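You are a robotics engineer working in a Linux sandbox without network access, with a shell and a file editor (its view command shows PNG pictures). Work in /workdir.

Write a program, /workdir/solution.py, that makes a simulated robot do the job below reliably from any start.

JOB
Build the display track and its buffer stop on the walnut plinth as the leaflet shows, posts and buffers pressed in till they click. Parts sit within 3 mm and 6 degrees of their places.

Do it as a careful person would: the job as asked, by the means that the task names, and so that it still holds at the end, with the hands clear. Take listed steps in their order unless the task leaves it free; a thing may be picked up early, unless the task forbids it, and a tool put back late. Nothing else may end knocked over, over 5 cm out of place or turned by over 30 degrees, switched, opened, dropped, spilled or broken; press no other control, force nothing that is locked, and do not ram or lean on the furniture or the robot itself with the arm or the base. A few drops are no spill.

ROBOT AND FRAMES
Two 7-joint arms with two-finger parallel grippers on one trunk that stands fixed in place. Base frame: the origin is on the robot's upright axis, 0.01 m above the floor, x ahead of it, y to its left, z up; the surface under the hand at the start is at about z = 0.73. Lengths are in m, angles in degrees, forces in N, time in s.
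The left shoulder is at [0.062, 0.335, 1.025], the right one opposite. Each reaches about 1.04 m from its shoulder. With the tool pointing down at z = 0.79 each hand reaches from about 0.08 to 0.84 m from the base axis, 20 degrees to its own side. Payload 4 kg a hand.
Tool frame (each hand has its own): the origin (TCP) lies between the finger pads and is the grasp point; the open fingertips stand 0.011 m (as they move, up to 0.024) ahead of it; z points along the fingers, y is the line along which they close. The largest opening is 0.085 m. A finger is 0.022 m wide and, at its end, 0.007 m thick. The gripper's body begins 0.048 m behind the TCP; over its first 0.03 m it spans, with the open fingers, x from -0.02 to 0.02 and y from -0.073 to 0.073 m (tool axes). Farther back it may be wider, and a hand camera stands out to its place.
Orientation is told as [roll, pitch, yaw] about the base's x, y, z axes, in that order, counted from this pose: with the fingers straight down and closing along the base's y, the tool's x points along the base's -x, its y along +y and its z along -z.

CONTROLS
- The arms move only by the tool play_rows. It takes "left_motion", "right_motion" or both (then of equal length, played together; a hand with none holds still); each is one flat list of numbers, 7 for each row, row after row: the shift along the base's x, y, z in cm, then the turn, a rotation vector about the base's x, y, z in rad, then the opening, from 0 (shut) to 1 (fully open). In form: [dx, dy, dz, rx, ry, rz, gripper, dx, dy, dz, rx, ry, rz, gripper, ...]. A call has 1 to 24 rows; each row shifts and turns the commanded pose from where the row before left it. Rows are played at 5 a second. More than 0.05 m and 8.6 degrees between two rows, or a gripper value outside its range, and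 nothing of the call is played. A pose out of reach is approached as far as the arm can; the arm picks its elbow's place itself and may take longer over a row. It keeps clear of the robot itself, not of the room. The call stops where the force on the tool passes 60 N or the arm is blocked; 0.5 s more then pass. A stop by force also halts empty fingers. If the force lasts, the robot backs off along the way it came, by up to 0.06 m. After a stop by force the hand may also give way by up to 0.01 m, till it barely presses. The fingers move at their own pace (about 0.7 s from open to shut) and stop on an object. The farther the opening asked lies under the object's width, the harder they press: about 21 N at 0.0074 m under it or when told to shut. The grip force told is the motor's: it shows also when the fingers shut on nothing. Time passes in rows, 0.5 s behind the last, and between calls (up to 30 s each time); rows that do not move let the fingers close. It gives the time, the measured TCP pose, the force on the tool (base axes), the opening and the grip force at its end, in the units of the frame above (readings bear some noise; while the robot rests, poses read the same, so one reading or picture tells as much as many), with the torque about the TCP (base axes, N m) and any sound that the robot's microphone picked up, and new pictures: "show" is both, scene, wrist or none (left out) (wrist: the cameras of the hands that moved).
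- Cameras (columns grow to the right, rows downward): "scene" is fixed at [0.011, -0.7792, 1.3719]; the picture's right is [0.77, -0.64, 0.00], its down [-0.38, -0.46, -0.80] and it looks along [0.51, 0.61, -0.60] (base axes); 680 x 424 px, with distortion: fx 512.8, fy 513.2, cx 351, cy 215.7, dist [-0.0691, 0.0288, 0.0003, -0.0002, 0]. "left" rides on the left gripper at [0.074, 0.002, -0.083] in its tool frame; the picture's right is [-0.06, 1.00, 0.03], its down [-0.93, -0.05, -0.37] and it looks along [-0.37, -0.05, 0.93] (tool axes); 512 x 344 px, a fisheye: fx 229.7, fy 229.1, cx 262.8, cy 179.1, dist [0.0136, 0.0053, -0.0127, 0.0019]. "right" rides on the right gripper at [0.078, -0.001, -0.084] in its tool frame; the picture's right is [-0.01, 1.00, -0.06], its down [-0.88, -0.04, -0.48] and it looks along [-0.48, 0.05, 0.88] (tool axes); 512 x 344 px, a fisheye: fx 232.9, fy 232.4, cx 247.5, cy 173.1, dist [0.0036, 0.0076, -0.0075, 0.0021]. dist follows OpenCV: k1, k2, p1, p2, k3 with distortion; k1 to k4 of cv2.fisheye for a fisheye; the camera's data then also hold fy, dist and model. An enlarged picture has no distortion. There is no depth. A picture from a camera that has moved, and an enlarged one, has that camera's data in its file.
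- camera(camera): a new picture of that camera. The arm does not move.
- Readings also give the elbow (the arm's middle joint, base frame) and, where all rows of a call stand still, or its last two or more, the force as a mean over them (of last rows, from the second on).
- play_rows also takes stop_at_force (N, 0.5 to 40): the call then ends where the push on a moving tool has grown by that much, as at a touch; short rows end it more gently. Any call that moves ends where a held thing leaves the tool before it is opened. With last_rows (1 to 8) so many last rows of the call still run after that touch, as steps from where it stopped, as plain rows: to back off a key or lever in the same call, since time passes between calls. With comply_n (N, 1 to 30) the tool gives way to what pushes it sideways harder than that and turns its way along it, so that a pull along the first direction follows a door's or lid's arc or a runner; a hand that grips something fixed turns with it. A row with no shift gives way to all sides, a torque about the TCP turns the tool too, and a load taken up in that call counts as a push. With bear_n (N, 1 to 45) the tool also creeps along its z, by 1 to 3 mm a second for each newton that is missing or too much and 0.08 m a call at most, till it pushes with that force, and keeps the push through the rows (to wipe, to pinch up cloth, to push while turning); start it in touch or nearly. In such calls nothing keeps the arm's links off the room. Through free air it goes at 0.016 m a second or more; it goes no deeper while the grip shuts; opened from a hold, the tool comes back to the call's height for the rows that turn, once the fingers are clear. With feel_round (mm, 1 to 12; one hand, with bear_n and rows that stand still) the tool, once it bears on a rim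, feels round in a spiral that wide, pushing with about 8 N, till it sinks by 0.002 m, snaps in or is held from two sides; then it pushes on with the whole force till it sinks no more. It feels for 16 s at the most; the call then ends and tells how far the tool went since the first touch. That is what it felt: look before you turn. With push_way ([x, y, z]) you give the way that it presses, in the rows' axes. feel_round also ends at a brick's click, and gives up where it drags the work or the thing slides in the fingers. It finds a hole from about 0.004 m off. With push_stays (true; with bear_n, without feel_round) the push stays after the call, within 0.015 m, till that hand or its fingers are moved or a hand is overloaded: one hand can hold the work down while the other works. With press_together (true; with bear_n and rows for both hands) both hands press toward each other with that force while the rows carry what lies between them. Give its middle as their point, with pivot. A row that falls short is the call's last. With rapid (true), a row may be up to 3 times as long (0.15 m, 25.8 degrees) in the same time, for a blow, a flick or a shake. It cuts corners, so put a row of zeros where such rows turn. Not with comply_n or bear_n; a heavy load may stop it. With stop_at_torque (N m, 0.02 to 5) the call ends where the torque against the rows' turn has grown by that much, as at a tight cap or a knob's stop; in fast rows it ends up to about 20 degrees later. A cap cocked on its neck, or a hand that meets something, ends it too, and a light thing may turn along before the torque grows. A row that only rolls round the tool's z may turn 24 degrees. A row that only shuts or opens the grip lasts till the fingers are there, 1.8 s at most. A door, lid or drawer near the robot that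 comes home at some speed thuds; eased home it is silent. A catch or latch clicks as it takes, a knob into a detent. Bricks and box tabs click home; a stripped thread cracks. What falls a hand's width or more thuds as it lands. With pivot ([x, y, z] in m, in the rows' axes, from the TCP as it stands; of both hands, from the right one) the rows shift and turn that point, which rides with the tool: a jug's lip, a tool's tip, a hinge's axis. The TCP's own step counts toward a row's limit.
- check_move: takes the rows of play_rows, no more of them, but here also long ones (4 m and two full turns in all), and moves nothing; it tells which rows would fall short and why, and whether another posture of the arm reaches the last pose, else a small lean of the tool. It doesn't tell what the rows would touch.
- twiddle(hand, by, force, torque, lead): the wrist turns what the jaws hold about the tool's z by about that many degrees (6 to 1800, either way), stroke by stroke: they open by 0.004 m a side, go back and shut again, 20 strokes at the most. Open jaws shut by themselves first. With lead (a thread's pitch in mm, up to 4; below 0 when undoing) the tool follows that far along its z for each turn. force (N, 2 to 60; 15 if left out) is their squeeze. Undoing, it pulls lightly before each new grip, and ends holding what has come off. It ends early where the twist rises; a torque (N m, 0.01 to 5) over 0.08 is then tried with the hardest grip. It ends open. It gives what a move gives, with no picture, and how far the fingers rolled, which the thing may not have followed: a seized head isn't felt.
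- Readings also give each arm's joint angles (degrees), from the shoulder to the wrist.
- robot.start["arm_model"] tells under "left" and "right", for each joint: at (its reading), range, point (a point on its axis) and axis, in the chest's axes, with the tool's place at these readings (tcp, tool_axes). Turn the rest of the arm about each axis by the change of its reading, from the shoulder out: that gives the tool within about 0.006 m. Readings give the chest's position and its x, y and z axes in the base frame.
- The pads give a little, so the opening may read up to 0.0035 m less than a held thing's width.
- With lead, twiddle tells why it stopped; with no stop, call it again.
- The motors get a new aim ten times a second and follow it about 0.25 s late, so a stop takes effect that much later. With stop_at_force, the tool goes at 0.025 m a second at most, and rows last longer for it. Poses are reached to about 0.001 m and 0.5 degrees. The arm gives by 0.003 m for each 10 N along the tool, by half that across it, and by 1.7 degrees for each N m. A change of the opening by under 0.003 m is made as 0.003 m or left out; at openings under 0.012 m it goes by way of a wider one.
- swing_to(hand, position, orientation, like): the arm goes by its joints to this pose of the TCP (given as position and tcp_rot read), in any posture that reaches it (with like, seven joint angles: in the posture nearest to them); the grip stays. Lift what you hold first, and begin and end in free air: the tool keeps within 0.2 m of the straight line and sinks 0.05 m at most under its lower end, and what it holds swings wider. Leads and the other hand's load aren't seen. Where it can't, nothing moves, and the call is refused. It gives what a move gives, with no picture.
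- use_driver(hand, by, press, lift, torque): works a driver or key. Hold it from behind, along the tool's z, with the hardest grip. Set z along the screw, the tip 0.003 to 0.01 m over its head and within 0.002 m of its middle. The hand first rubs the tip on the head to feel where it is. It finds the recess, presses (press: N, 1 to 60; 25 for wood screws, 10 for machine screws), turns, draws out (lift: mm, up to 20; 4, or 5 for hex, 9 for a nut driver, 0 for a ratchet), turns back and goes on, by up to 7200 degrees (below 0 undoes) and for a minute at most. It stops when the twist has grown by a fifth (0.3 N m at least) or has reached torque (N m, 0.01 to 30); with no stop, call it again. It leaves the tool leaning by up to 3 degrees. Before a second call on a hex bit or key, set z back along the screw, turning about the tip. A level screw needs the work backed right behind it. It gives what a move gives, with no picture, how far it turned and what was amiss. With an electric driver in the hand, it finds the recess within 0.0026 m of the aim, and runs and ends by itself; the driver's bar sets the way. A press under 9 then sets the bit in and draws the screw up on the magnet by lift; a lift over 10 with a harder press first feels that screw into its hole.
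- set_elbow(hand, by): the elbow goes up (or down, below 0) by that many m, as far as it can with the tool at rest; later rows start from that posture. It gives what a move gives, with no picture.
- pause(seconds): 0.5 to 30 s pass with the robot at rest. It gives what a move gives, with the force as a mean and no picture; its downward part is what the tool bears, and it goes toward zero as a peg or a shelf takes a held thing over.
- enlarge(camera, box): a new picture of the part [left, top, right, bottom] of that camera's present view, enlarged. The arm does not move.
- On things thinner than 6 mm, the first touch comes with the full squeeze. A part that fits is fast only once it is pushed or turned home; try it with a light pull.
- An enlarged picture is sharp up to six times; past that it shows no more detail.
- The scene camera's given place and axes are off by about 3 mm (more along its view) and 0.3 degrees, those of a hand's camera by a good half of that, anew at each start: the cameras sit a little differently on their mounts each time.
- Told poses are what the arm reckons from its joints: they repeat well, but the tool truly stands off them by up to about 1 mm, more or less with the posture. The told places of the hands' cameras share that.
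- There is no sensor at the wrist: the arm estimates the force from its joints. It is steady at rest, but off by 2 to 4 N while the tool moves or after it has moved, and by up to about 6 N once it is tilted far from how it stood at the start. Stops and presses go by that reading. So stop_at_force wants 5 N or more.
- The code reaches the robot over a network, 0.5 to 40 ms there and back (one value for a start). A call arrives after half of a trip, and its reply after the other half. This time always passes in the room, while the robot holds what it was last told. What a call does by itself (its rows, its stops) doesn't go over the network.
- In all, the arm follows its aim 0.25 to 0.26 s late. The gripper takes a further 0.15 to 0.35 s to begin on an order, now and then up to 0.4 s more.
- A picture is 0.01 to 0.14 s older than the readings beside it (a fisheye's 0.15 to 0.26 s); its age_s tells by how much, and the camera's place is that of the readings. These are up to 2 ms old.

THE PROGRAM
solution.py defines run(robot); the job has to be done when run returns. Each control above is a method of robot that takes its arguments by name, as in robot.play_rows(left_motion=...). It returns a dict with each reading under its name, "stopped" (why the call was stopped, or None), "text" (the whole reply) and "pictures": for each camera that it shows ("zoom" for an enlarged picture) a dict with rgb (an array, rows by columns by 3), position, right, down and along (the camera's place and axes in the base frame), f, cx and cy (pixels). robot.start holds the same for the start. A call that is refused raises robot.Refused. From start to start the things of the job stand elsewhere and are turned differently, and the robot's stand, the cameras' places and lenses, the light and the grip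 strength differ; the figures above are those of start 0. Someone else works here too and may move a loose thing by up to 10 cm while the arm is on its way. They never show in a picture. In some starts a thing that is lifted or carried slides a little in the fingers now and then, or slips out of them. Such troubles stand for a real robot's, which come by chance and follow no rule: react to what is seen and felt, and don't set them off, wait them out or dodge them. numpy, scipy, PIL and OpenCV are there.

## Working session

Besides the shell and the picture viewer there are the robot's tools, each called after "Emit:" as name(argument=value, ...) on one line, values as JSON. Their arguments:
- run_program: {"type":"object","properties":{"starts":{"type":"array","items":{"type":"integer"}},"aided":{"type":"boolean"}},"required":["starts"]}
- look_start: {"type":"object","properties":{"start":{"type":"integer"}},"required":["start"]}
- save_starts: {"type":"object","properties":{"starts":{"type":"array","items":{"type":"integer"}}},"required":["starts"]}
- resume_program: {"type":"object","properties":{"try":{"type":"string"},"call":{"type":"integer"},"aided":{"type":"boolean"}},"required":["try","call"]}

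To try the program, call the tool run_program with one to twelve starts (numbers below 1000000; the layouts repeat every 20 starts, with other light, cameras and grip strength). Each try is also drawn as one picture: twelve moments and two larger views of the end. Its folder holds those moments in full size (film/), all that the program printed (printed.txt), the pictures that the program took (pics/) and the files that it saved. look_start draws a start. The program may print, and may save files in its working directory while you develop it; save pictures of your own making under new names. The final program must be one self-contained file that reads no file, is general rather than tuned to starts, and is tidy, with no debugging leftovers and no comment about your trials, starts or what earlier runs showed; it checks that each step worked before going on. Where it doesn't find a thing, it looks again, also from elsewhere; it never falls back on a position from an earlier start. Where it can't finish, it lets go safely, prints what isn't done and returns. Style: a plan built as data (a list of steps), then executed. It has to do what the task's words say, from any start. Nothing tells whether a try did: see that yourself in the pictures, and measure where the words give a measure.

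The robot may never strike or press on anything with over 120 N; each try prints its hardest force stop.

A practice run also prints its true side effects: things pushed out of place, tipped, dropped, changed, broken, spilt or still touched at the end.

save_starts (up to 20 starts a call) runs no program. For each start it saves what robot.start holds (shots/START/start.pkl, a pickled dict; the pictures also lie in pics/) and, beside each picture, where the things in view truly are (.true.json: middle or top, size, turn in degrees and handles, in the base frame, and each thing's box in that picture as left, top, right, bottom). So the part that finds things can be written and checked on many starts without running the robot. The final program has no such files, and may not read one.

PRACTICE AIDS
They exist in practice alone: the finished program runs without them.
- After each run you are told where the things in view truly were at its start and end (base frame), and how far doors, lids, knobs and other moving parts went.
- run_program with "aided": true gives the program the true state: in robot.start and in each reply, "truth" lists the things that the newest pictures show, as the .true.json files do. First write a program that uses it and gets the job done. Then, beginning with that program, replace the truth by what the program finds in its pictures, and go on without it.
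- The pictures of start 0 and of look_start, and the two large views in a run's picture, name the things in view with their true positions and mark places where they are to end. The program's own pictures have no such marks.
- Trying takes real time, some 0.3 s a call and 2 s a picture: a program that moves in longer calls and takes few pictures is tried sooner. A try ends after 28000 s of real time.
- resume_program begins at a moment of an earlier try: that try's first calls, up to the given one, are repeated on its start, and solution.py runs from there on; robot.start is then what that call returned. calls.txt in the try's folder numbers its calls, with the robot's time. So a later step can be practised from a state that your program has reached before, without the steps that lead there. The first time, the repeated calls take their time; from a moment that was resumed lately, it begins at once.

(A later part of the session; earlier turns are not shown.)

View /tmp/m_scene0.png

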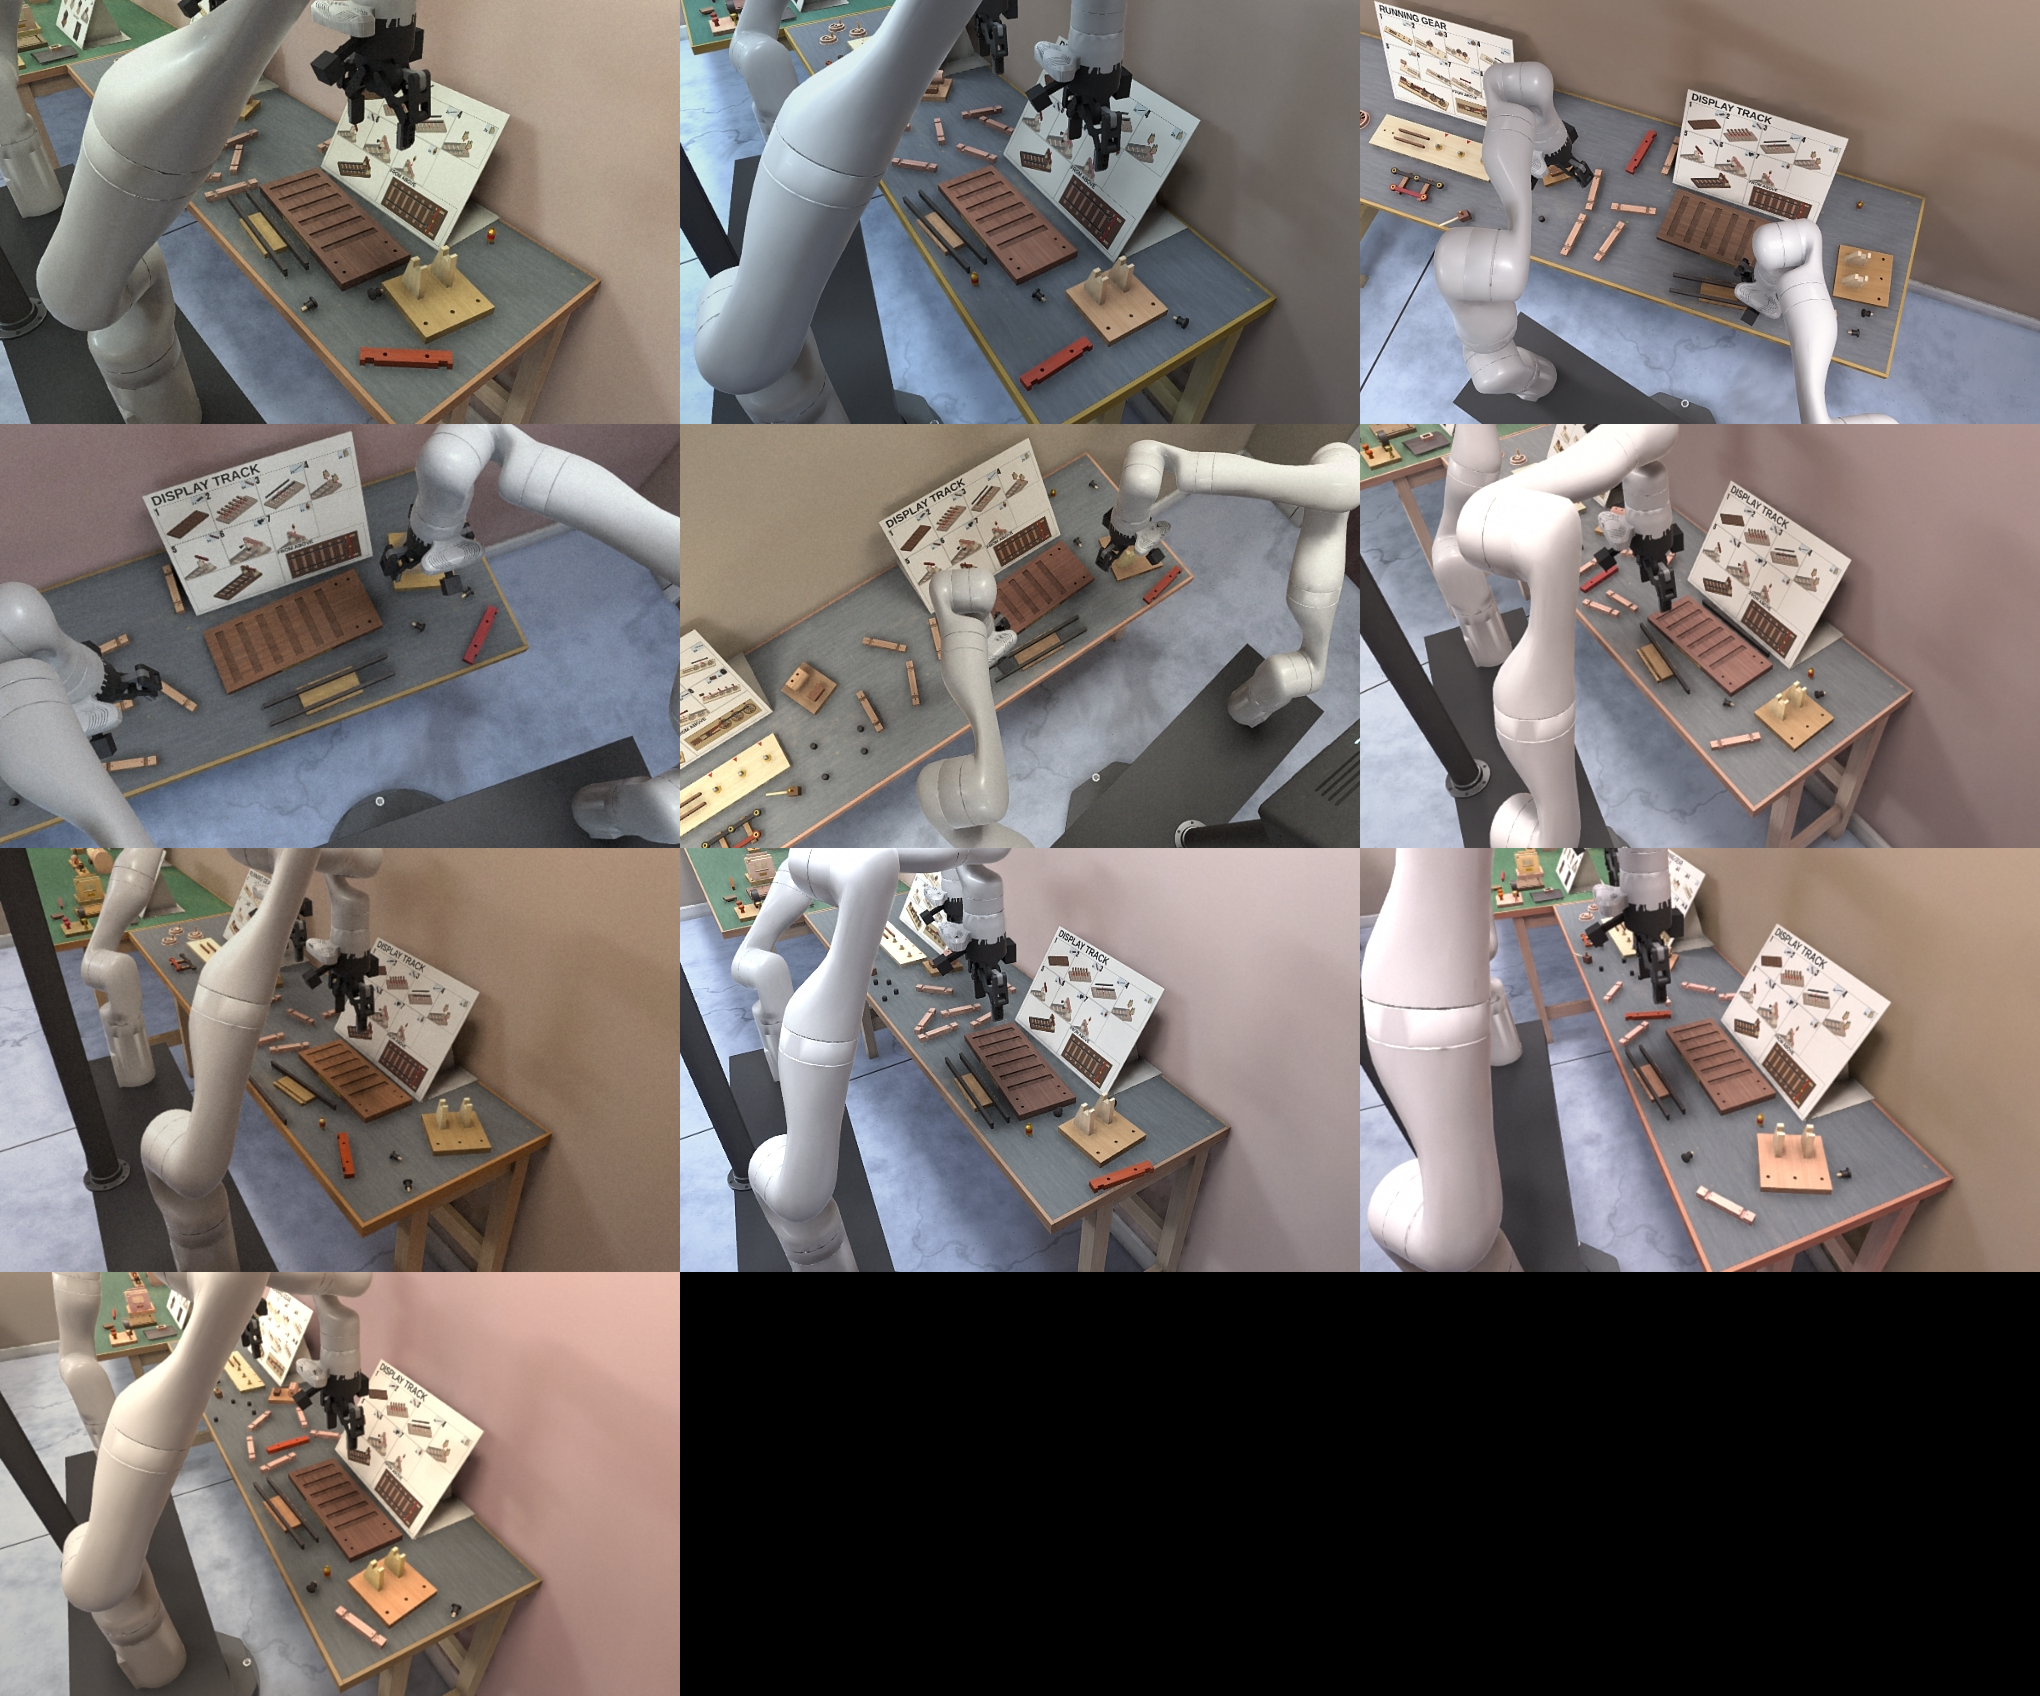

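View /tmp/m_scene1.png

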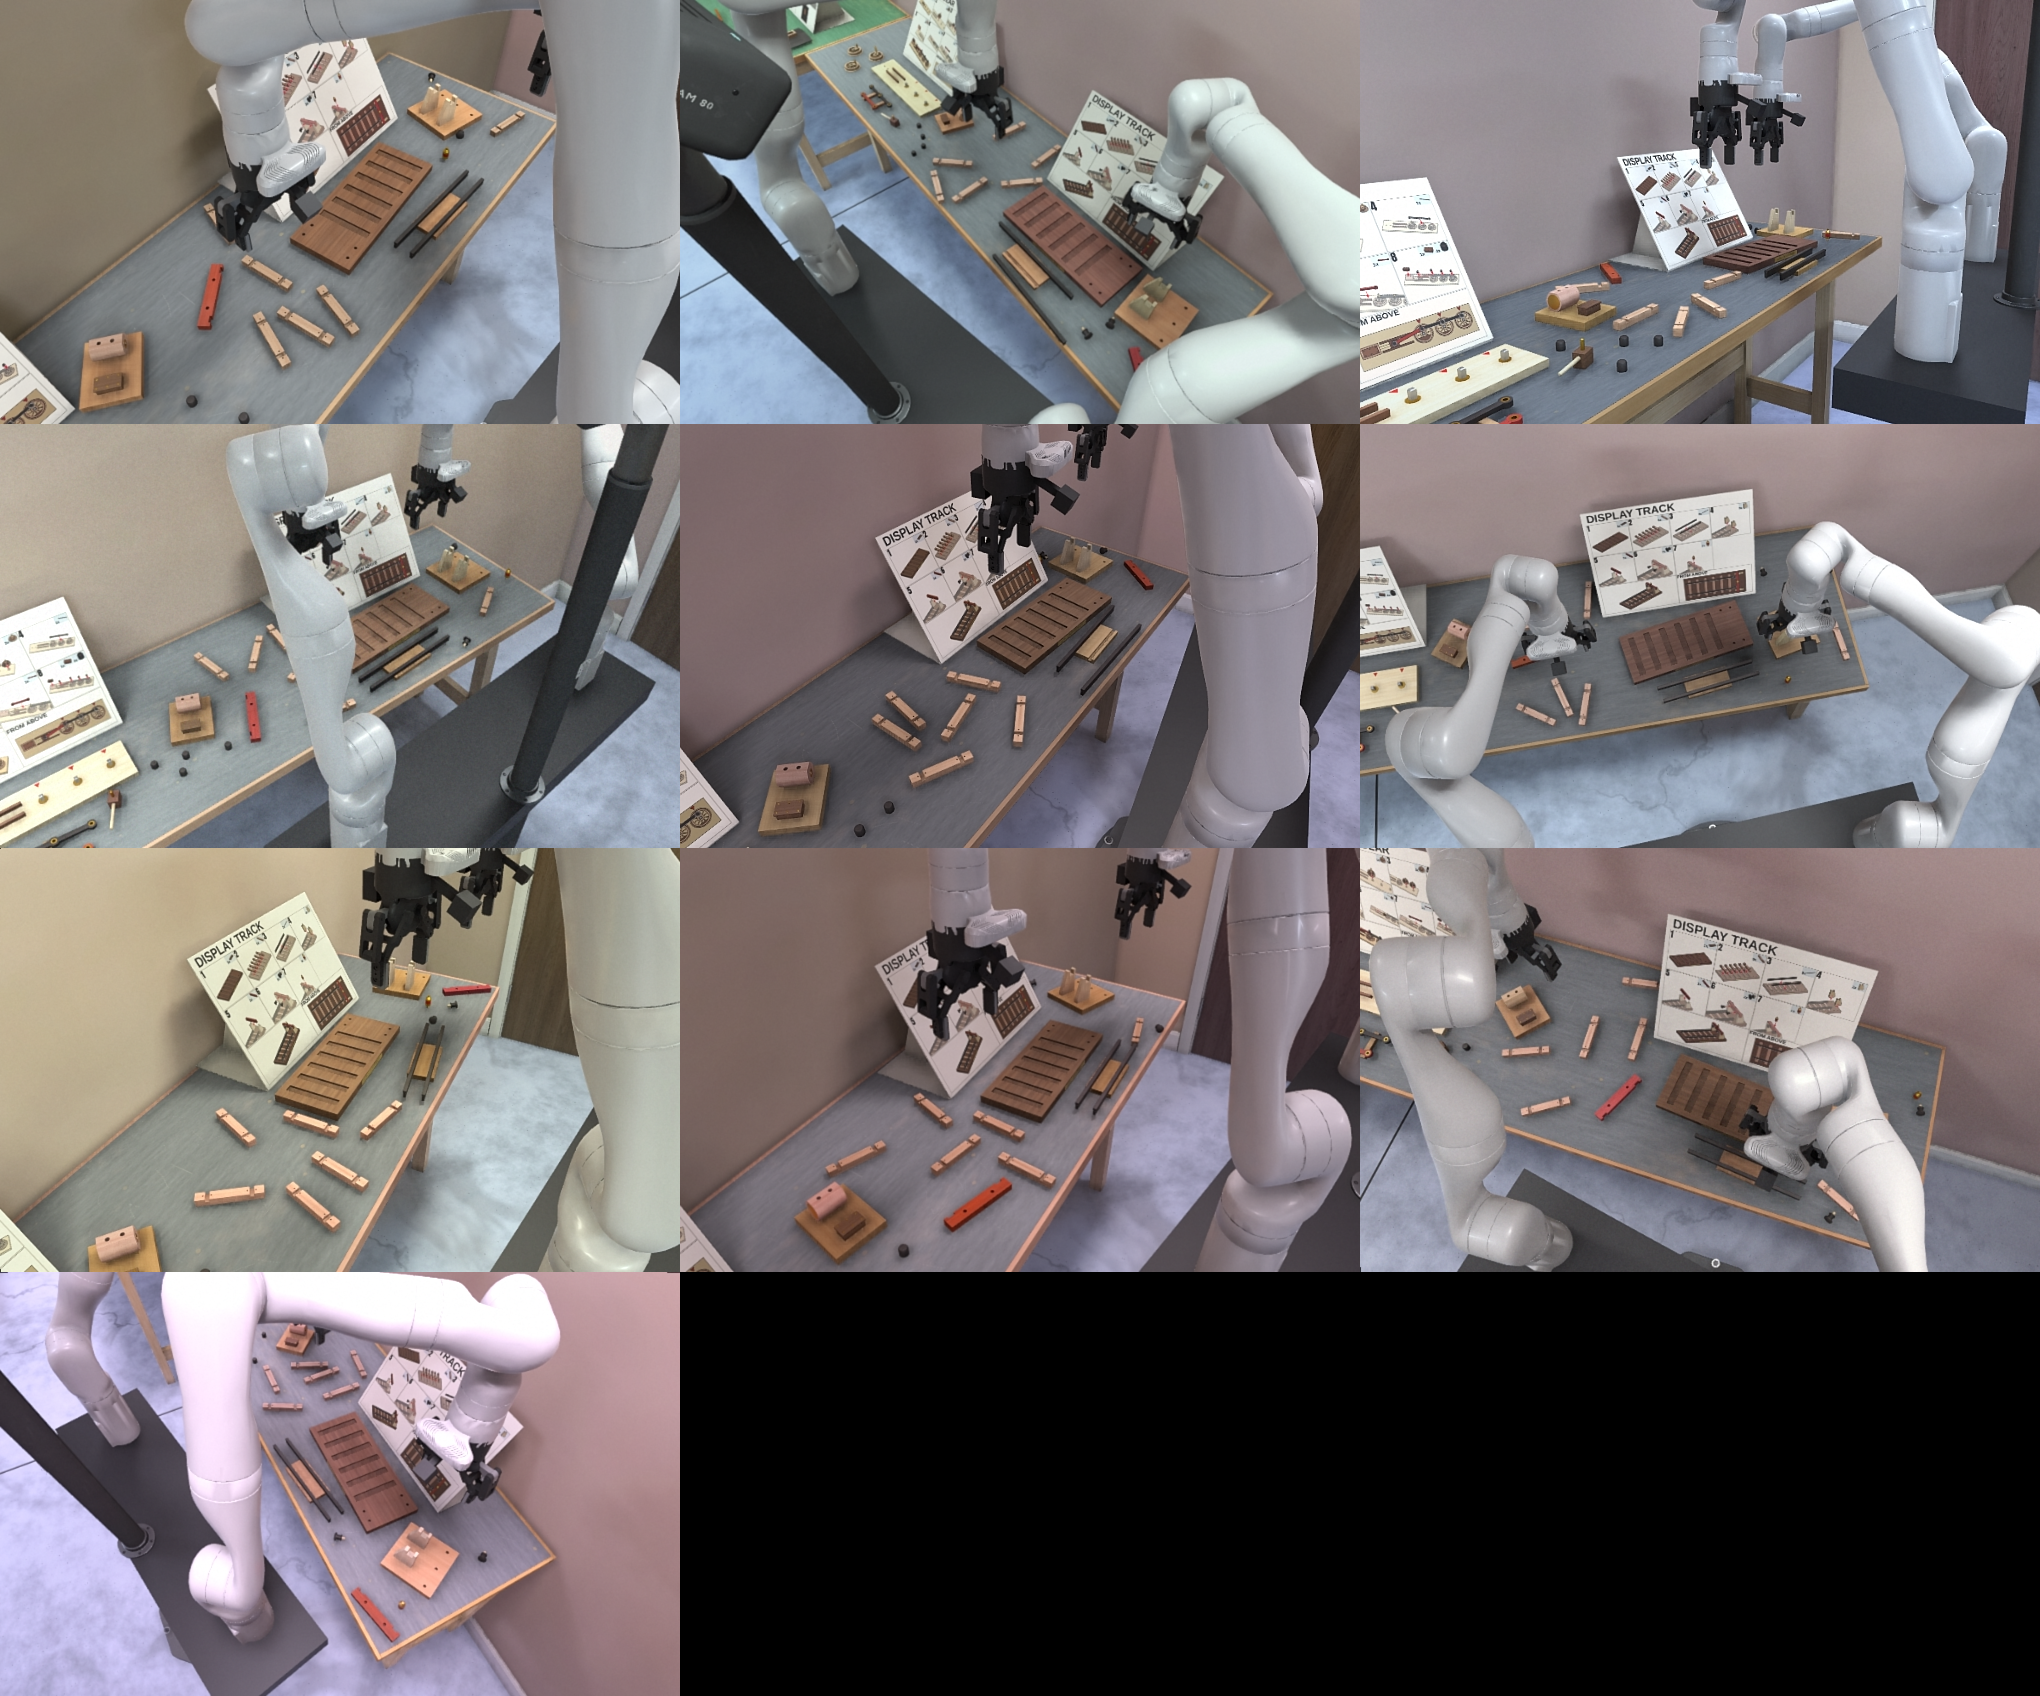

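```bash
cd /workdir; cat > solution.py <<'E'
import numpy as np
from PIL import Image
def run(robot):
    for i,b in enumerate([[135,0,385,195],[145,45,260,120],[245,20,360,95],[160,90,275,165],[250,70,375,160],[190,125,290,190]]):
        r=robot.enlarge(camera='scene',box=b)
        p=r['pictures']['zoom']
        print({a:(v if a!='rgb' else v.shape) for a,v in p.items()})
        print(r['text']); print(r.keys())
        Image.fromarray(p['rgb']).save(f'z{i}.png')
    print(r.get('truth'))
    print(robot.start.get('truth'))
E
```

```text
(no output)
```

Emit:
run_program(starts=[3], aided=true)

```text
start 3: the program ran to its end; ended at 1 s after 6 calls; force stops 0; side effects: none; picture: runs/002_start3/film.png
truly, at the start (base frame, m): walnut track plinth middle [0.582, 0.114, 0.744], turned -83.0 degrees; oak sleeper middle [0.532, 0.519, 0.742], turned 2.0 degrees; oak sleeper middle [0.621, 0.555, 0.742], turned -174.0 degrees; oak sleeper middle [0.662, 0.502, 0.742], turned 9.0 degrees; oak sleeper middle [0.75, 0.331, 0.742], turned -86.0 degrees; oak sleeper middle [0.527, 0.382, 0.742], turned -50.0 degrees; oak sleeper middle [0.417, 0.497, 0.742], turned -9.0 degrees; black rail middle [0.419, 0.079, 0.749], turned -85.0 degrees; black rail middle [0.457, 0.082, 0.749], turned -85.0 degrees; red stop beam middle [0.454, -0.252, 0.741], turned -46.0 degrees; brass stop lantern middle [0.705, -0.296, 0.752], turned -145.0 degrees; buffer stop post middle [0.631, -0.16, 0.779], turned 76.0 degrees; buffer stop post middle [0.686, -0.173, 0.779], turned 76.0 degrees; black buffer middle [0.549, -0.26, 0.742], turned 152.0 degrees; black buffer middle [0.512, -0.135, 0.742], turned 88.0 degrees; buffer parts holder middle [0.652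, -0.194, 0.742], turned -104.0 degrees
truly, at the end (base frame, m): walnut track plinth middle [0.582, 0.114, 0.744], turned -83.0 degrees; oak sleeper middle [0.532, 0.519, 0.742], turned 2.0 degrees; oak sleeper middle [0.621, 0.555, 0.742], turned -174.0 degrees; oak sleeper middle [0.662, 0.502, 0.742], turned 9.0 degrees; oak sleeper middle [0.75, 0.331, 0.742], turned -86.0 degrees; oak sleeper middle [0.527, 0.382, 0.742], turned -50.0 degrees; oak sleeper middle [0.417, 0.497, 0.742], turned -9.0 degrees; black rail middle [0.419, 0.079, 0.749], turned -85.0 degrees; black rail middle [0.457, 0.082, 0.749], turned -85.0 degrees; red stop beam middle [0.454, -0.252, 0.741], turned -46.0 degrees; brass stop lantern middle [0.705, -0.296, 0.752], turned -145.0 degrees; buffer stop post middle [0.631, -0.16, 0.779], turned 76.0 degrees; buffer stop post middle [0.686, -0.173, 0.779], turned 76.0 degrees; black buffer middle [0.549, -0.26, 0.742], turned 152.0 degrees; black buffer middle [0.512, -0.135, 0.742], turned 88.0 degrees; buffer parts holder middle [0.652, -0.194, 0.742], turned -104.0 degrees
': [0.728, 0.756]}, {'name': 'buffer parts holder', 'centre': [0.652, -0.194, 0.742], 'size': [0.131, 0.131, 0.016], 'yaw': -104.0, 'tilt': 0, 'foot_top_z': [0.734, 0.75]}]
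[{'name': 'walnut track plinth', 'centre': [0.582, 0.114, 0.744], 'size': [0.343, 0.141, 0.02], 'yaw': -83.0, 'tilt': 0, 'foot_top_z': [0.734, 0.754]}, {'name': 'oak sleeper', 'centre': [0.532, 0.519, 0.742], 'size': [0.016, 0.113, 0.016], 'yaw': 2.0, 'tilt': 0, 'foot_top_z': [0.734, 0.75]}, {'name': 'oak sleeper', 'centre': [0.621, 0.555, 0.742], 'size': [0.016, 0.113, 0.016], 'yaw': -174.0, 'tilt': 0, 'foot_top_z': [0.734, 0.75]}, {'name': 'oak sleeper', 'centre': [0.662, 0.502, 0.742], 'size': [0.016, 0.113, 0.016], 'yaw': 9.0, 'tilt': 0, 'foot_top_z': [0.734, 0.75]}, {'name': 'oak sleeper', 'centre': [0.75, 0.331, 0.742], 'size': [0.016, 0.113, 0.016], 'yaw': -86.0, 'tilt': 0, 'foot_top_z': [0.734, 0.75]}, {'name': 'oak sleeper', 'centre': [0.527, 0.382, 0.742], 'size': [0.016, 0.113, 0.016], 'yaw': -50.0, 'tilt': 0, 'foot_top_z': [0.734, 0.75]}, {'name': 'oak sleeper', 'centre': [0.417, 0.497, 0.742], 'size': [0.016, 0.113, 0.016], 'yaw': -9.0, 'tilt': 0, 'foot_top_z': [0.734, 0.75]}, {'name': 'black rail', 'centre': [0.419, 0.079, 0.749], 'size': [0.267, 0.008, 0.018], 'yaw': -85.0, 'tilt': 0, 'foot_top_z': [0.74, 0.758]}, {'name': 'black rail', 'centre': [0.457, 0.082, 0.749], 'size': [0.267, 0.008, 0.018], 'yaw': -85.0, 'tilt': 0, 'foot_top_z': [0.74, 0.758]}, {'name': 'red stop beam', 'centre': [0.454, -0.252, 0.741], 'size': [0.133, 0.022, 0.014], 'yaw': -46.0, 'tilt': 0, 'foot_top_z': [0.734, 0.748]}, {'name': 'brass stop lantern', 'centre': [0.705, -0.296, 0.752], 'size': [0.014, 0.014, 0.037], 'yaw': -145.0, 'tilt': 0, 'foot_top_z': [0.734, 0.771]}, {'name': 'buffer stop post', 'centre': [0.631, -0.16, 0.779], 'size': [0.048, 0.012, 0.076], 'yaw': 76.0, 'tilt': 0, 'foot_top_z': [0.741, 0.817]}, {'name': 'buffer stop post', 'centre': [0.686, -0.173, 0.779], 'size':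 [0.048, 0.012, 0.076], 'yaw': 76.0, 'tilt': 0, 'foot_top_z': [0.741, 0.817]}, {'name': 'black buffer', 'centre': [0.549, -0.26, 0.742], 'size': [0.02, 0.02, 0.027], 'yaw': 152.0, 'tilt': 79, 'foot_top_z': [0.728, 0.756]}, {'name': 'black buffer', 'centre': [0.512, -0.135, 0.742], 'size': [0.02, 0.02, 0.027], 'yaw': 88.0, 'tilt': 79, 'foot_top_z': [0.728, 0.756]}, {'name': 'buffer parts holder', 'centre': [0.652, -0.194, 0.742], 'size': [0.131, 0.131, 0.016], 'yaw': -104.0, 'tilt': 0, 'foot_top_z': [0.734, 0.75]}]
```

```bash
cd /workdir; ls -R runs | head -60; head -c 2500 runs/002_start3/printed.txt; cat runs/002_start3/calls.txt
```

```text
runs:
002_start3

runs/002_start3:
calls.txt
film
film.png
pics
printed.txt
solution.py
z0.png
z1.png
z2.png
z3.png
z4.png
z5.png

runs/002_start3/film:
00_0s.png
01_0s.png
02_0s.png
03_0s.png
04_0s.png
05_0s.png
06_1s.png
07_1s.png
08_1s.png
09_1s.png
10_1s.png
11_1s.png

runs/002_start3/pics:
000_left.json
000_left.png
000_right.json
000_right.png
000_scene.json
000_scene.png
001_zoom.json
001_zoom.png
002_zoom.json
002_zoom.png
003_zoom.json
003_zoom.png
004_zoom.json
004_zoom.png
005_zoom.json
005_zoom.png
006_zoom.json
006_zoom.png
{'position': array([0.1941, 0.1404, 1.8399]), 'right': array([-0.31  , -0.9507,  0.    ]), 'down': array([-0.8993,  0.2932, -0.3246]), 'along': array([ 0.3086, -0.1006, -0.9459]), 'f': 1195.9, 'cx': 518.5, 'cy': 455.3, 'age_s': 0.093, 'rgb': (423, 680, 3)}
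2.13 times; it has an f, cx and cy of its own
dict_keys(['stopped', 'text', '2.13 times; it has an f, cx and cy of its own', 'truth', 'pictures'])
{'position': array([0.1941, 0.1404, 1.8399]), 'right': array([-0.31  , -0.9507,  0.    ]), 'down': array([-0.8993,  0.2932, -0.3246]), 'along': array([ 0.3086, -0.1006, -0.9459]), 'f': 3086.0, 'cx': 1115.7, 'cy': 919.0, 'age_s': 0.11, 'rgb': (423, 680, 3)}
5.49 times; it has an f, cx and cy of its own
dict_keys(['stopped', 'text', '5.49 times; it has an f, cx and cy of its own', 'truth', 'pictures'])
{'position': array([0.1941, 0.1404, 1.8399]), 'right': array([-0.31  , -0.9507,  0.    ]), 'down': array([-0.8993,  0.2932, -0.3246]), 'along': array([ 0.3086, -0.1006, -0.9459]), 'f': 3106.3, 'cx': 561.6, 'cy': 1061.0, 'age_s': 0.06, 'rgb': (423, 680, 3)}
5.53 times; it has an f, cx and cy of its own
dict_keys(['stopped', 'text', '5.53 times; it has an f, cx and cy of its own', 'truth', 'pictures'])
{'position': array([0.1941, 0.1404, 1.8399]), 'right': array([-0.31  , -0.9507,  0.    ]), 'down': array([-0.8993,  0.2932, -0.3246]), 'along': array([ 0.3086, -0.1006, -0.9459]), 'f': 3120.1, 'cx': 1037.9, 'cy': 673.2, 'age_s': 0.067, 'rgb': (423, 680, 3)}
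5.55 times; it has an f, cx and cy of its own
dict_keys(['stopped', 'text', '5.55 times; it has an f, cx and cy of its own', 'truth', 'pictures'])
{'position': array([0.1941, 0.1404, 1.8399]), 'right': array([-0.31  , -0.9507,  0.    ]), 'down': array([-0.8993,  0.2932, -0.3246]), 'along': array([ 0.3086, -0.1006, -0.9459]), 'f': 2618.5, 'cx': 479.2, 'cy': 656.2, 'age_s': 0.084, 'rgb': (423, 680, 3)}
4.66 times; it has an f, cx and cy of its own
dict_keys(['stopped', 'text', '4.66 times; it has an f, cx and cy of its own', 'truth', 'pictures'])
{'position': array([0.1941, 0.1404, 1.8399]), 'right': array([-0.31  , -0.9507,  0.    ]), 'down': array([-0.8993,  0.2932, -0.3246]), 'along': array([ 0.3086, -0.1006, -0.9459]), 'f': 3630.8, 'cx': 1003.6, 'cy': 552.6, 'age_s': 0.101, 'rgb': (423, 680, 3)}
6.46 times; it has an f, cx and cy of its own
dict_keys(['stopped', 'text', '6.46 times; it has an f, cx and cy of its own', 'truth', 'pictures'])
[{'name': 'walnut track plinth', 'centre': [0.582, 0.114, 0.744], 'size': 1 0.0 s enlarge
2 0.2 s enlarge
3 0.3 s enlarge
4 0.5 s enlarge
5 0.6 s enlarge
6 0.8 s enlarge
```

View /workdir/runs/002_start3/z0.png

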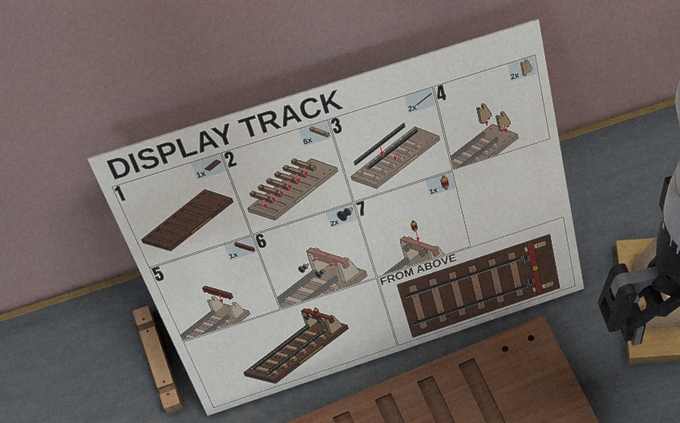

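```bash
cd /workdir; cat > mont.py <<'E'
import sys,cv2,numpy as np
out=sys.argv[1]; n=int(sys.argv[2]); sc=float(sys.argv[3]); fs=sys.argv[4:]
ims=[cv2.imread(f) for f in fs]
H=max(i.shape[0] for i in ims); W=max(i.shape[1] for i in ims)
o=[]
for f,i in zip(fs,ims):
    c=np.zeros((H,W,3),np.uint8); c[:i.shape[0],:i.shape[1]]=i
    c=cv2.resize(c,None,fx=sc,fy=sc,interpolation=cv2.INTER_CUBIC if sc>1 else cv2.INTER_AREA)
    t='/'.join(f.split('/')[-3:])[-34:-4]
    cv2.putText(c,t,(3,12),0,0.4,(0,0,0),3);cv2.putText(c,t,(3,12),0,0.4,(0,255,255),1)
    o.append(c)
while len(o)%n: o.append(o[0]*0)
cv2.imwrite(out,np.vstack([np.hstack(o[r:r+n]) for r in range(0,len(o),n)]))
E
python3 mont.py /tmp/m.png 2 1.3 runs/002_start3/z[1-4].png
```

```text
(no output)
```

View /tmp/m.png

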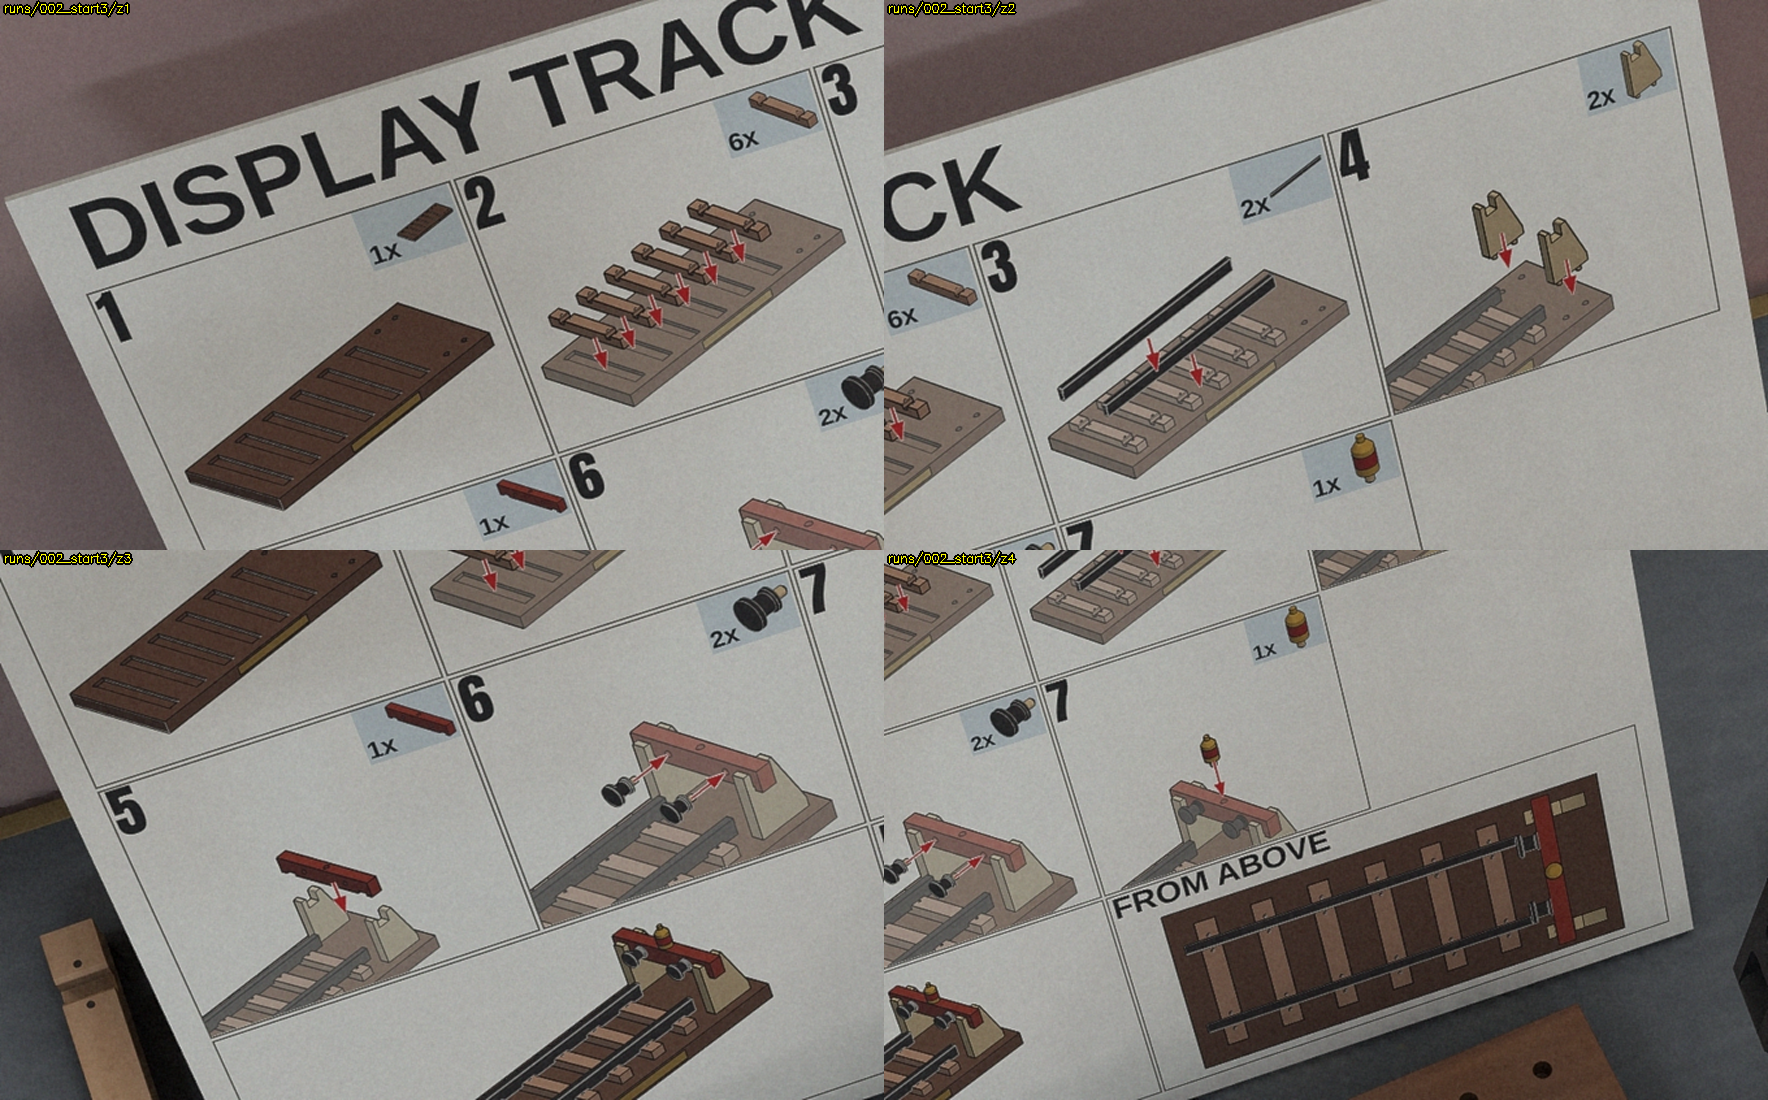

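View /workdir/runs/002_start3/film.png

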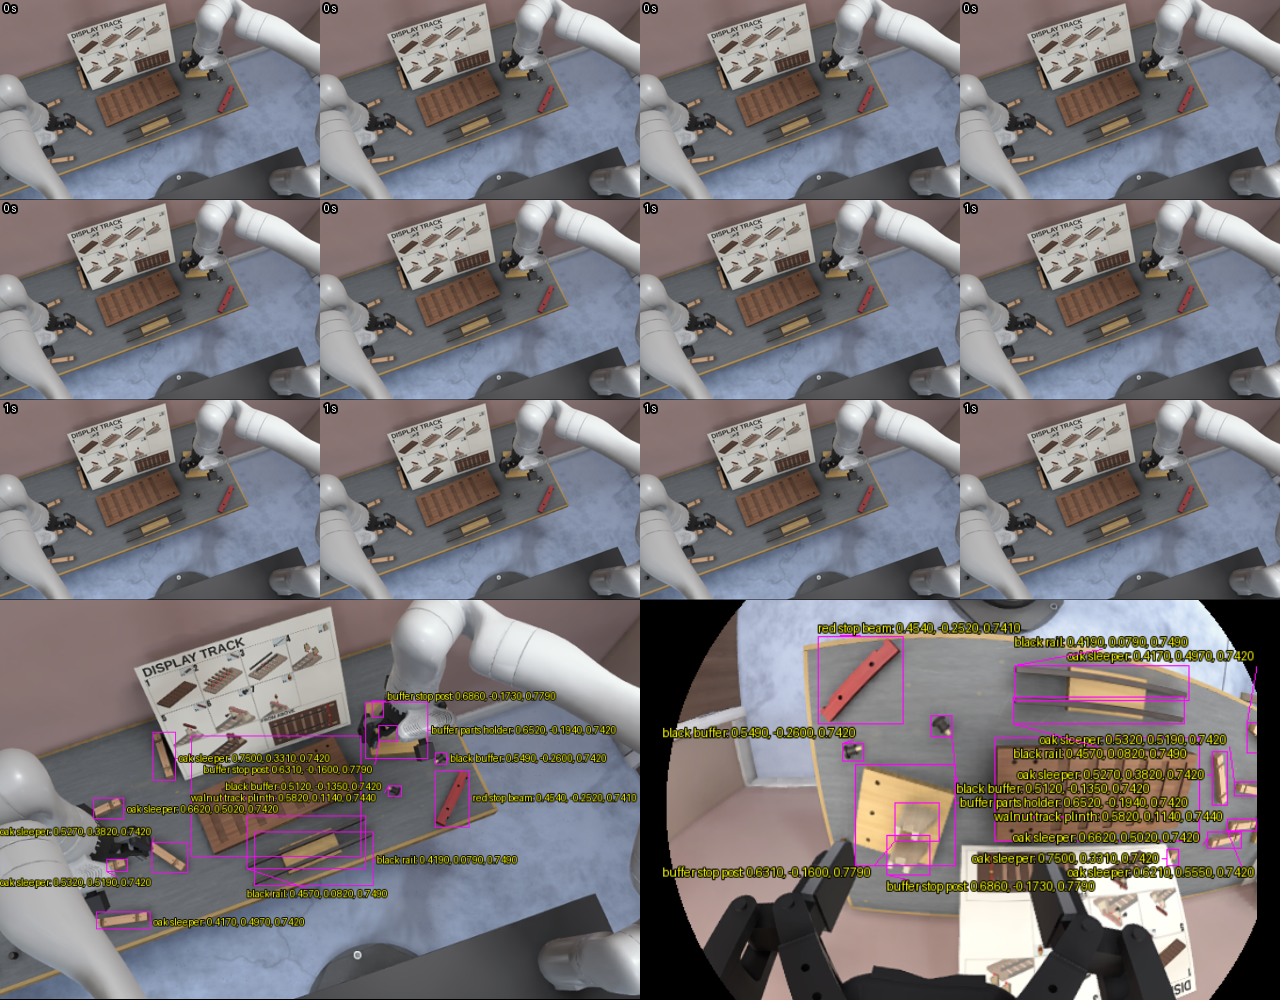

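```bash
cd /workdir; cat > lay.py <<'E'
import pickle,json,glob,cv2,numpy as np
def truth(i):
    seen={}
    for c in ['scene','left','right']:
        for t in json.load(open(f'shots/{i}/pics/000_{c}.true.json'))['things']:
            seen[(t['name'],tuple(t['centre']))]=t
    return list(seen.values())
if __name__=='__main__':
  import sys
  ids=[int(a) for a in sys.argv[1:]] or range(20)
  ims=[]
  for i in ids:
    im=np.full((260,480,3),255,np.uint8)
    P=lambda x,y:(int((0.75-y)*330*16),int((0.95-x)*330*16))
    for x in np.arange(.2,1,.1): cv2.line(im,P(x,1),P(x,-1),(230,230,230),1,8,4)
    for y in np.arange(-.7,.8,.1): cv2.line(im,P(0,y),P(1,y),(230,230,230) if abs(y)>.01 else (150,150,150),1,8,4)
    T=truth(i); s=pickle.load(open(f'shots/{i}/start.pkl','rb'))
    for t in T:
        a=np.radians(t['yaw']);R=np.array([[np.cos(a),-np.sin(a)],[np.sin(a),np.cos(a)]])
        c=np.array(t['centre'][:2]);h=np.array(t['size'][:2])/2
        col={'oak sleeper':(60,140,220),'red stop beam':(0,0,255),'black rail':(0,0,0),'black buffer':(200,0,0),'brass stop lantern':(0,180,0)}.get(t['name'],(90,90,120))
        cv2.polylines(im,[np.array([P(*(c+R@(h*k))) for k in [(1,1),(1,-1),(-1,-1),(-1,1)]])],True,col,1,cv2.LINE_AA,4)
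    for h in('left','right'): cv2.circle(im,P(*s[h+'_position'][:2]),40,(200,0,200),1,cv2.LINE_AA,4)
    cv2.putText(im,str(i),(5,20),0,.6,(0,0,0),2); cv2.rectangle(im,(0,0),(479,259),(0,0,0))
    ims.append(im)
    pl=[t for t in T if 'plinth' in t['name']][0]
    print(i,pl['centre'],pl['size'][0],pl['yaw'],pl['foot_top_z'],'| tilts',[(t['name'][-6:],t['tilt'],t['size']) for t in T if t['tilt'] not in(0,) and not(t['tilt']==79 and 'buffer' in t['name'])],'n',len(T),[ (s[h+'_position'][2],s[h+'_tcp_rot'][2]) for h in('left','right')], {c:(p['rgb'].shape[1],round(p['f']),p['model'][:3]) for c,p in s['pictures'].items()}, [t['size'] for t in T if 'lantern' in t['name'] or 'beam' in t['name']])
  while len(ims)%4: ims.append(ims[0]*0)
  cv2.imwrite('/tmp/m.png',np.vstack([np.hstack(ims[r:r+4]) for r in range(0,len(ims),4)]))
E
python3 lay.py
```

```text
0 [0.501, -0.116, 0.741] 0.359 -98.0 [0.73, 0.751] | tilts [] n 16 [(1.0444, 0.1), (1.0674, 0.0)] {'scene': (680, 513, 'rad'), 'right': (512, 233, 'fis'), 'left': (512, 230, 'fis')} [[0.139, 0.023, 0.015], [0.015, 0.015, 0.039]]
1 [0.439, 0.038, 0.744] 0.326 -78.0 [0.735, 0.754] | tilts [] n 16 [(0.9918, 0.0), (0.9977, -0.1)] {'scene': (680, 522, 'rad'), 'right': (512, 226, 'fis'), 'left': (512, 223, 'fis')} [[0.127, 0.021, 0.013], [0.013, 0.013, 0.035]]
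2 [0.598, 0.121, 0.759] 0.353 -79.0 [0.748, 0.769] | tilts [] n 16 [(1.0568, 0.0), (0.9919, 0.0)] {'scene': (680, 556, 'rad'), 'right': (512, 224, 'fis'), 'left': (512, 219, 'fis')} [[0.137, 0.023, 0.015], [0.015, 0.015, 0.038]]
3 [0.582, 0.114, 0.744] 0.343 -83.0 [0.734, 0.754] | tilts [] n 16 [(1.0495, 0.0), (0.9979, 0.0)] {'scene': (680, 562, 'rad'), 'right': (512, 228, 'fis'), 'left': (512, 251, 'fis')} [[0.133, 0.022, 0.014], [0.014, 0.014, 0.037]]
4 [0.65, -0.141, 0.754] 0.343 -97.0 [0.744, 0.764] | tilts [] n 16 [(1.0104, 0.1), (0.9968, 0.0)] {'scene': (680, 590, 'rad'), 'right': (512, 241, 'fis'), 'left': (512, 220, 'fis')} [[0.133, 0.022, 0.014], [0.014, 0.014, 0.037]]
5 [0.544, 0.127, 0.748] 0.324 -76.0 [0.739, 0.758] | tilts [] n 16 [(1.0626, 0.0), (1.0849, 0.0)] {'scene': (680, 567, 'rad'), 'right': (512, 242, 'fis'), 'left': (512, 234, 'fis')} [[0.126, 0.021, 0.013], [0.013, 0.013, 0.035]]
6 [0.526, 0.06, 0.754] 0.316 -86.0 [0.744, 0.763] | tilts [] n 16 [(1.0179, 0.0), (0.9986, 0.0)] {'scene': (680, 556, 'rad'), 'right': (512, 248, 'fis'), 'left': (512, 234, 'fis')} [[0.123, 0.02, 0.013], [0.013, 0.013, 0.034]]
7 [0.581, 0.1, 0.749] 0.355 -89.0 [0.739, 0.76] | tilts [] n 16 [(0.9818, 0.0), (1.0587, -0.1)] {'scene': (680, 567, 'rad'), 'right': (512, 219, 'fis'), 'left': (512, 229, 'fis')} [[0.138, 0.023, 0.015], [0.015, 0.015, 0.039]]
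8 [0.546, 0.114, 0.751] 0.326 -86.0 [0.741, 0.761] | tilts [] n 16 [(1.0771, -0.1), (1.0534, 0.0)] {'scene': (680, 442, 'rad'), 'right': (512, 242, 'fis'), 'left': (512, 234, 'fis')} [[0.127, 0.021, 0.013], [0.013, 0.013, 0.036]]
9 [0.54, -0.111, 0.749] 0.344 -89.0 [0.739, 0.759] | tilts [] n 16 [(1.0336, 0.2), (0.9947, 0.0)] {'scene': (680, 424, 'rad'), 'right': (512, 230, 'fis'), 'left': (512, 235, 'fis')} [[0.134, 0.022, 0.014], [0.014, 0.014, 0.037]]
10 [0.597, 0.127, 0.758] 0.325 102.0 [0.749, 0.768] | tilts [] n 16 [(0.9906, 0.0), (1.0898, 0.0)] {'scene': (680, 530, 'rad'), 'right': (512, 222, 'fis'), 'left': (512, 234, 'fis')} [[0.126, 0.021, 0.013], [0.013, 0.013, 0.035]]
11 [0.51, -0.052, 0.751] 0.366 -100.0 [0.74, 0.762] | tilts [] n 16 [(1.0827, -0.1), (0.9937, 0.0)] {'scene': (680, 422, 'rad'), 'right': (512, 220, 'fis'), 'left': (512, 226, 'fis')} [[0.142, 0.024, 0.015], [0.015, 0.015, 0.04]]
12 [0.528, -0.056, 0.755] 0.323 -98.0 [0.745, 0.764] | tilts [] n 16 [(1.0138, 0.0), (0.9869, 0.0)] {'scene': (680, 573, 'rad'), 'right': (512, 250, 'fis'), 'left': (512, 216, 'fis')} [[0.126, 0.021, 0.013], [0.013, 0.013, 0.035]]
13 [0.464, -0.107, 0.743] 0.339 -88.0 [0.733, 0.753] | tilts [] n 16 [(1.0524, 0.1), (0.9933, -0.2)] {'scene': (680, 584, 'rad'), 'right': (512, 243, 'fis'), 'left': (512, 250, 'fis')} [[0.132, 0.022, 0.014], [0.014, 0.014, 0.037]]
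14 [0.467, -0.099, 0.747] 0.329 -104.0 [0.737, 0.757] | tilts [] n 16 [(1.0595, 0.0), (1.0167, 0.1)] {'scene': (680, 479, 'rad'), 'right': (512, 227, 'fis'), 'left': (512, 236, 'fis')} [[0.128, 0.021, 0.014], [0.014, 0.014, 0.036]]
15 [0.624, -0.014, 0.74] 0.317 -82.0 [0.731, 0.749] | tilts [] n 16 [(0.971, 0.0), (0.9927, 0.0)] {'scene': (680, 584, 'rad'), 'right': (512, 229, 'fis'), 'left': (512, 248, 'fis')} [[0.123, 0.021, 0.013], [0.013, 0.013, 0.035]]
16 [0.625, 0.082, 0.75] 0.324 -76.0 [0.741, 0.76] | tilts [] n 16 [(1.0864, 0.0), (1.0084, 0.0)] {'scene': (680, 506, 'rad'), 'right': (512, 235, 'fis'), 'left': (512, 227, 'fis')} [[0.126, 0.021, 0.013], [0.013, 0.013, 0.035]]
17 [0.563, 0.113, 0.752] 0.318 -76.0 [0.743, 0.761] | tilts [] n 16 [(1.0266, 0.0), (0.9951, 0.0)] {'scene': (680, 540, 'rad'), 'right': (512, 211, 'fis'), 'left': (512, 236, 'fis')} [[0.123, 0.021, 0.013], [0.013, 0.013, 0.035]]
18 [0.485, 0.13, 0.752] 0.32 -86.0 [0.743, 0.762] | tilts [] n 16 [(0.9871, 0.0), (1.0038, 0.0)] {'scene': (680, 535, 'rad'), 'right': (512, 245, 'fis'), 'left': (512, 219, 'fis')} [[0.124, 0.021, 0.013], [0.013, 0.013, 0.035]]
19 [0.495, -0.182, 0.752] 0.345 -104.0 [0.742, 0.763] | tilts [] n 16 [(1.0005, 0.0), (1.0688, -0.2)] {'scene': (680, 420, 'rad'), 'right': (512, 235, 'fis'), 'left': (512, 231, 'fis')} [[0.134, 0.022, 0.014], [0.014, 0.014, 0.038]]
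```

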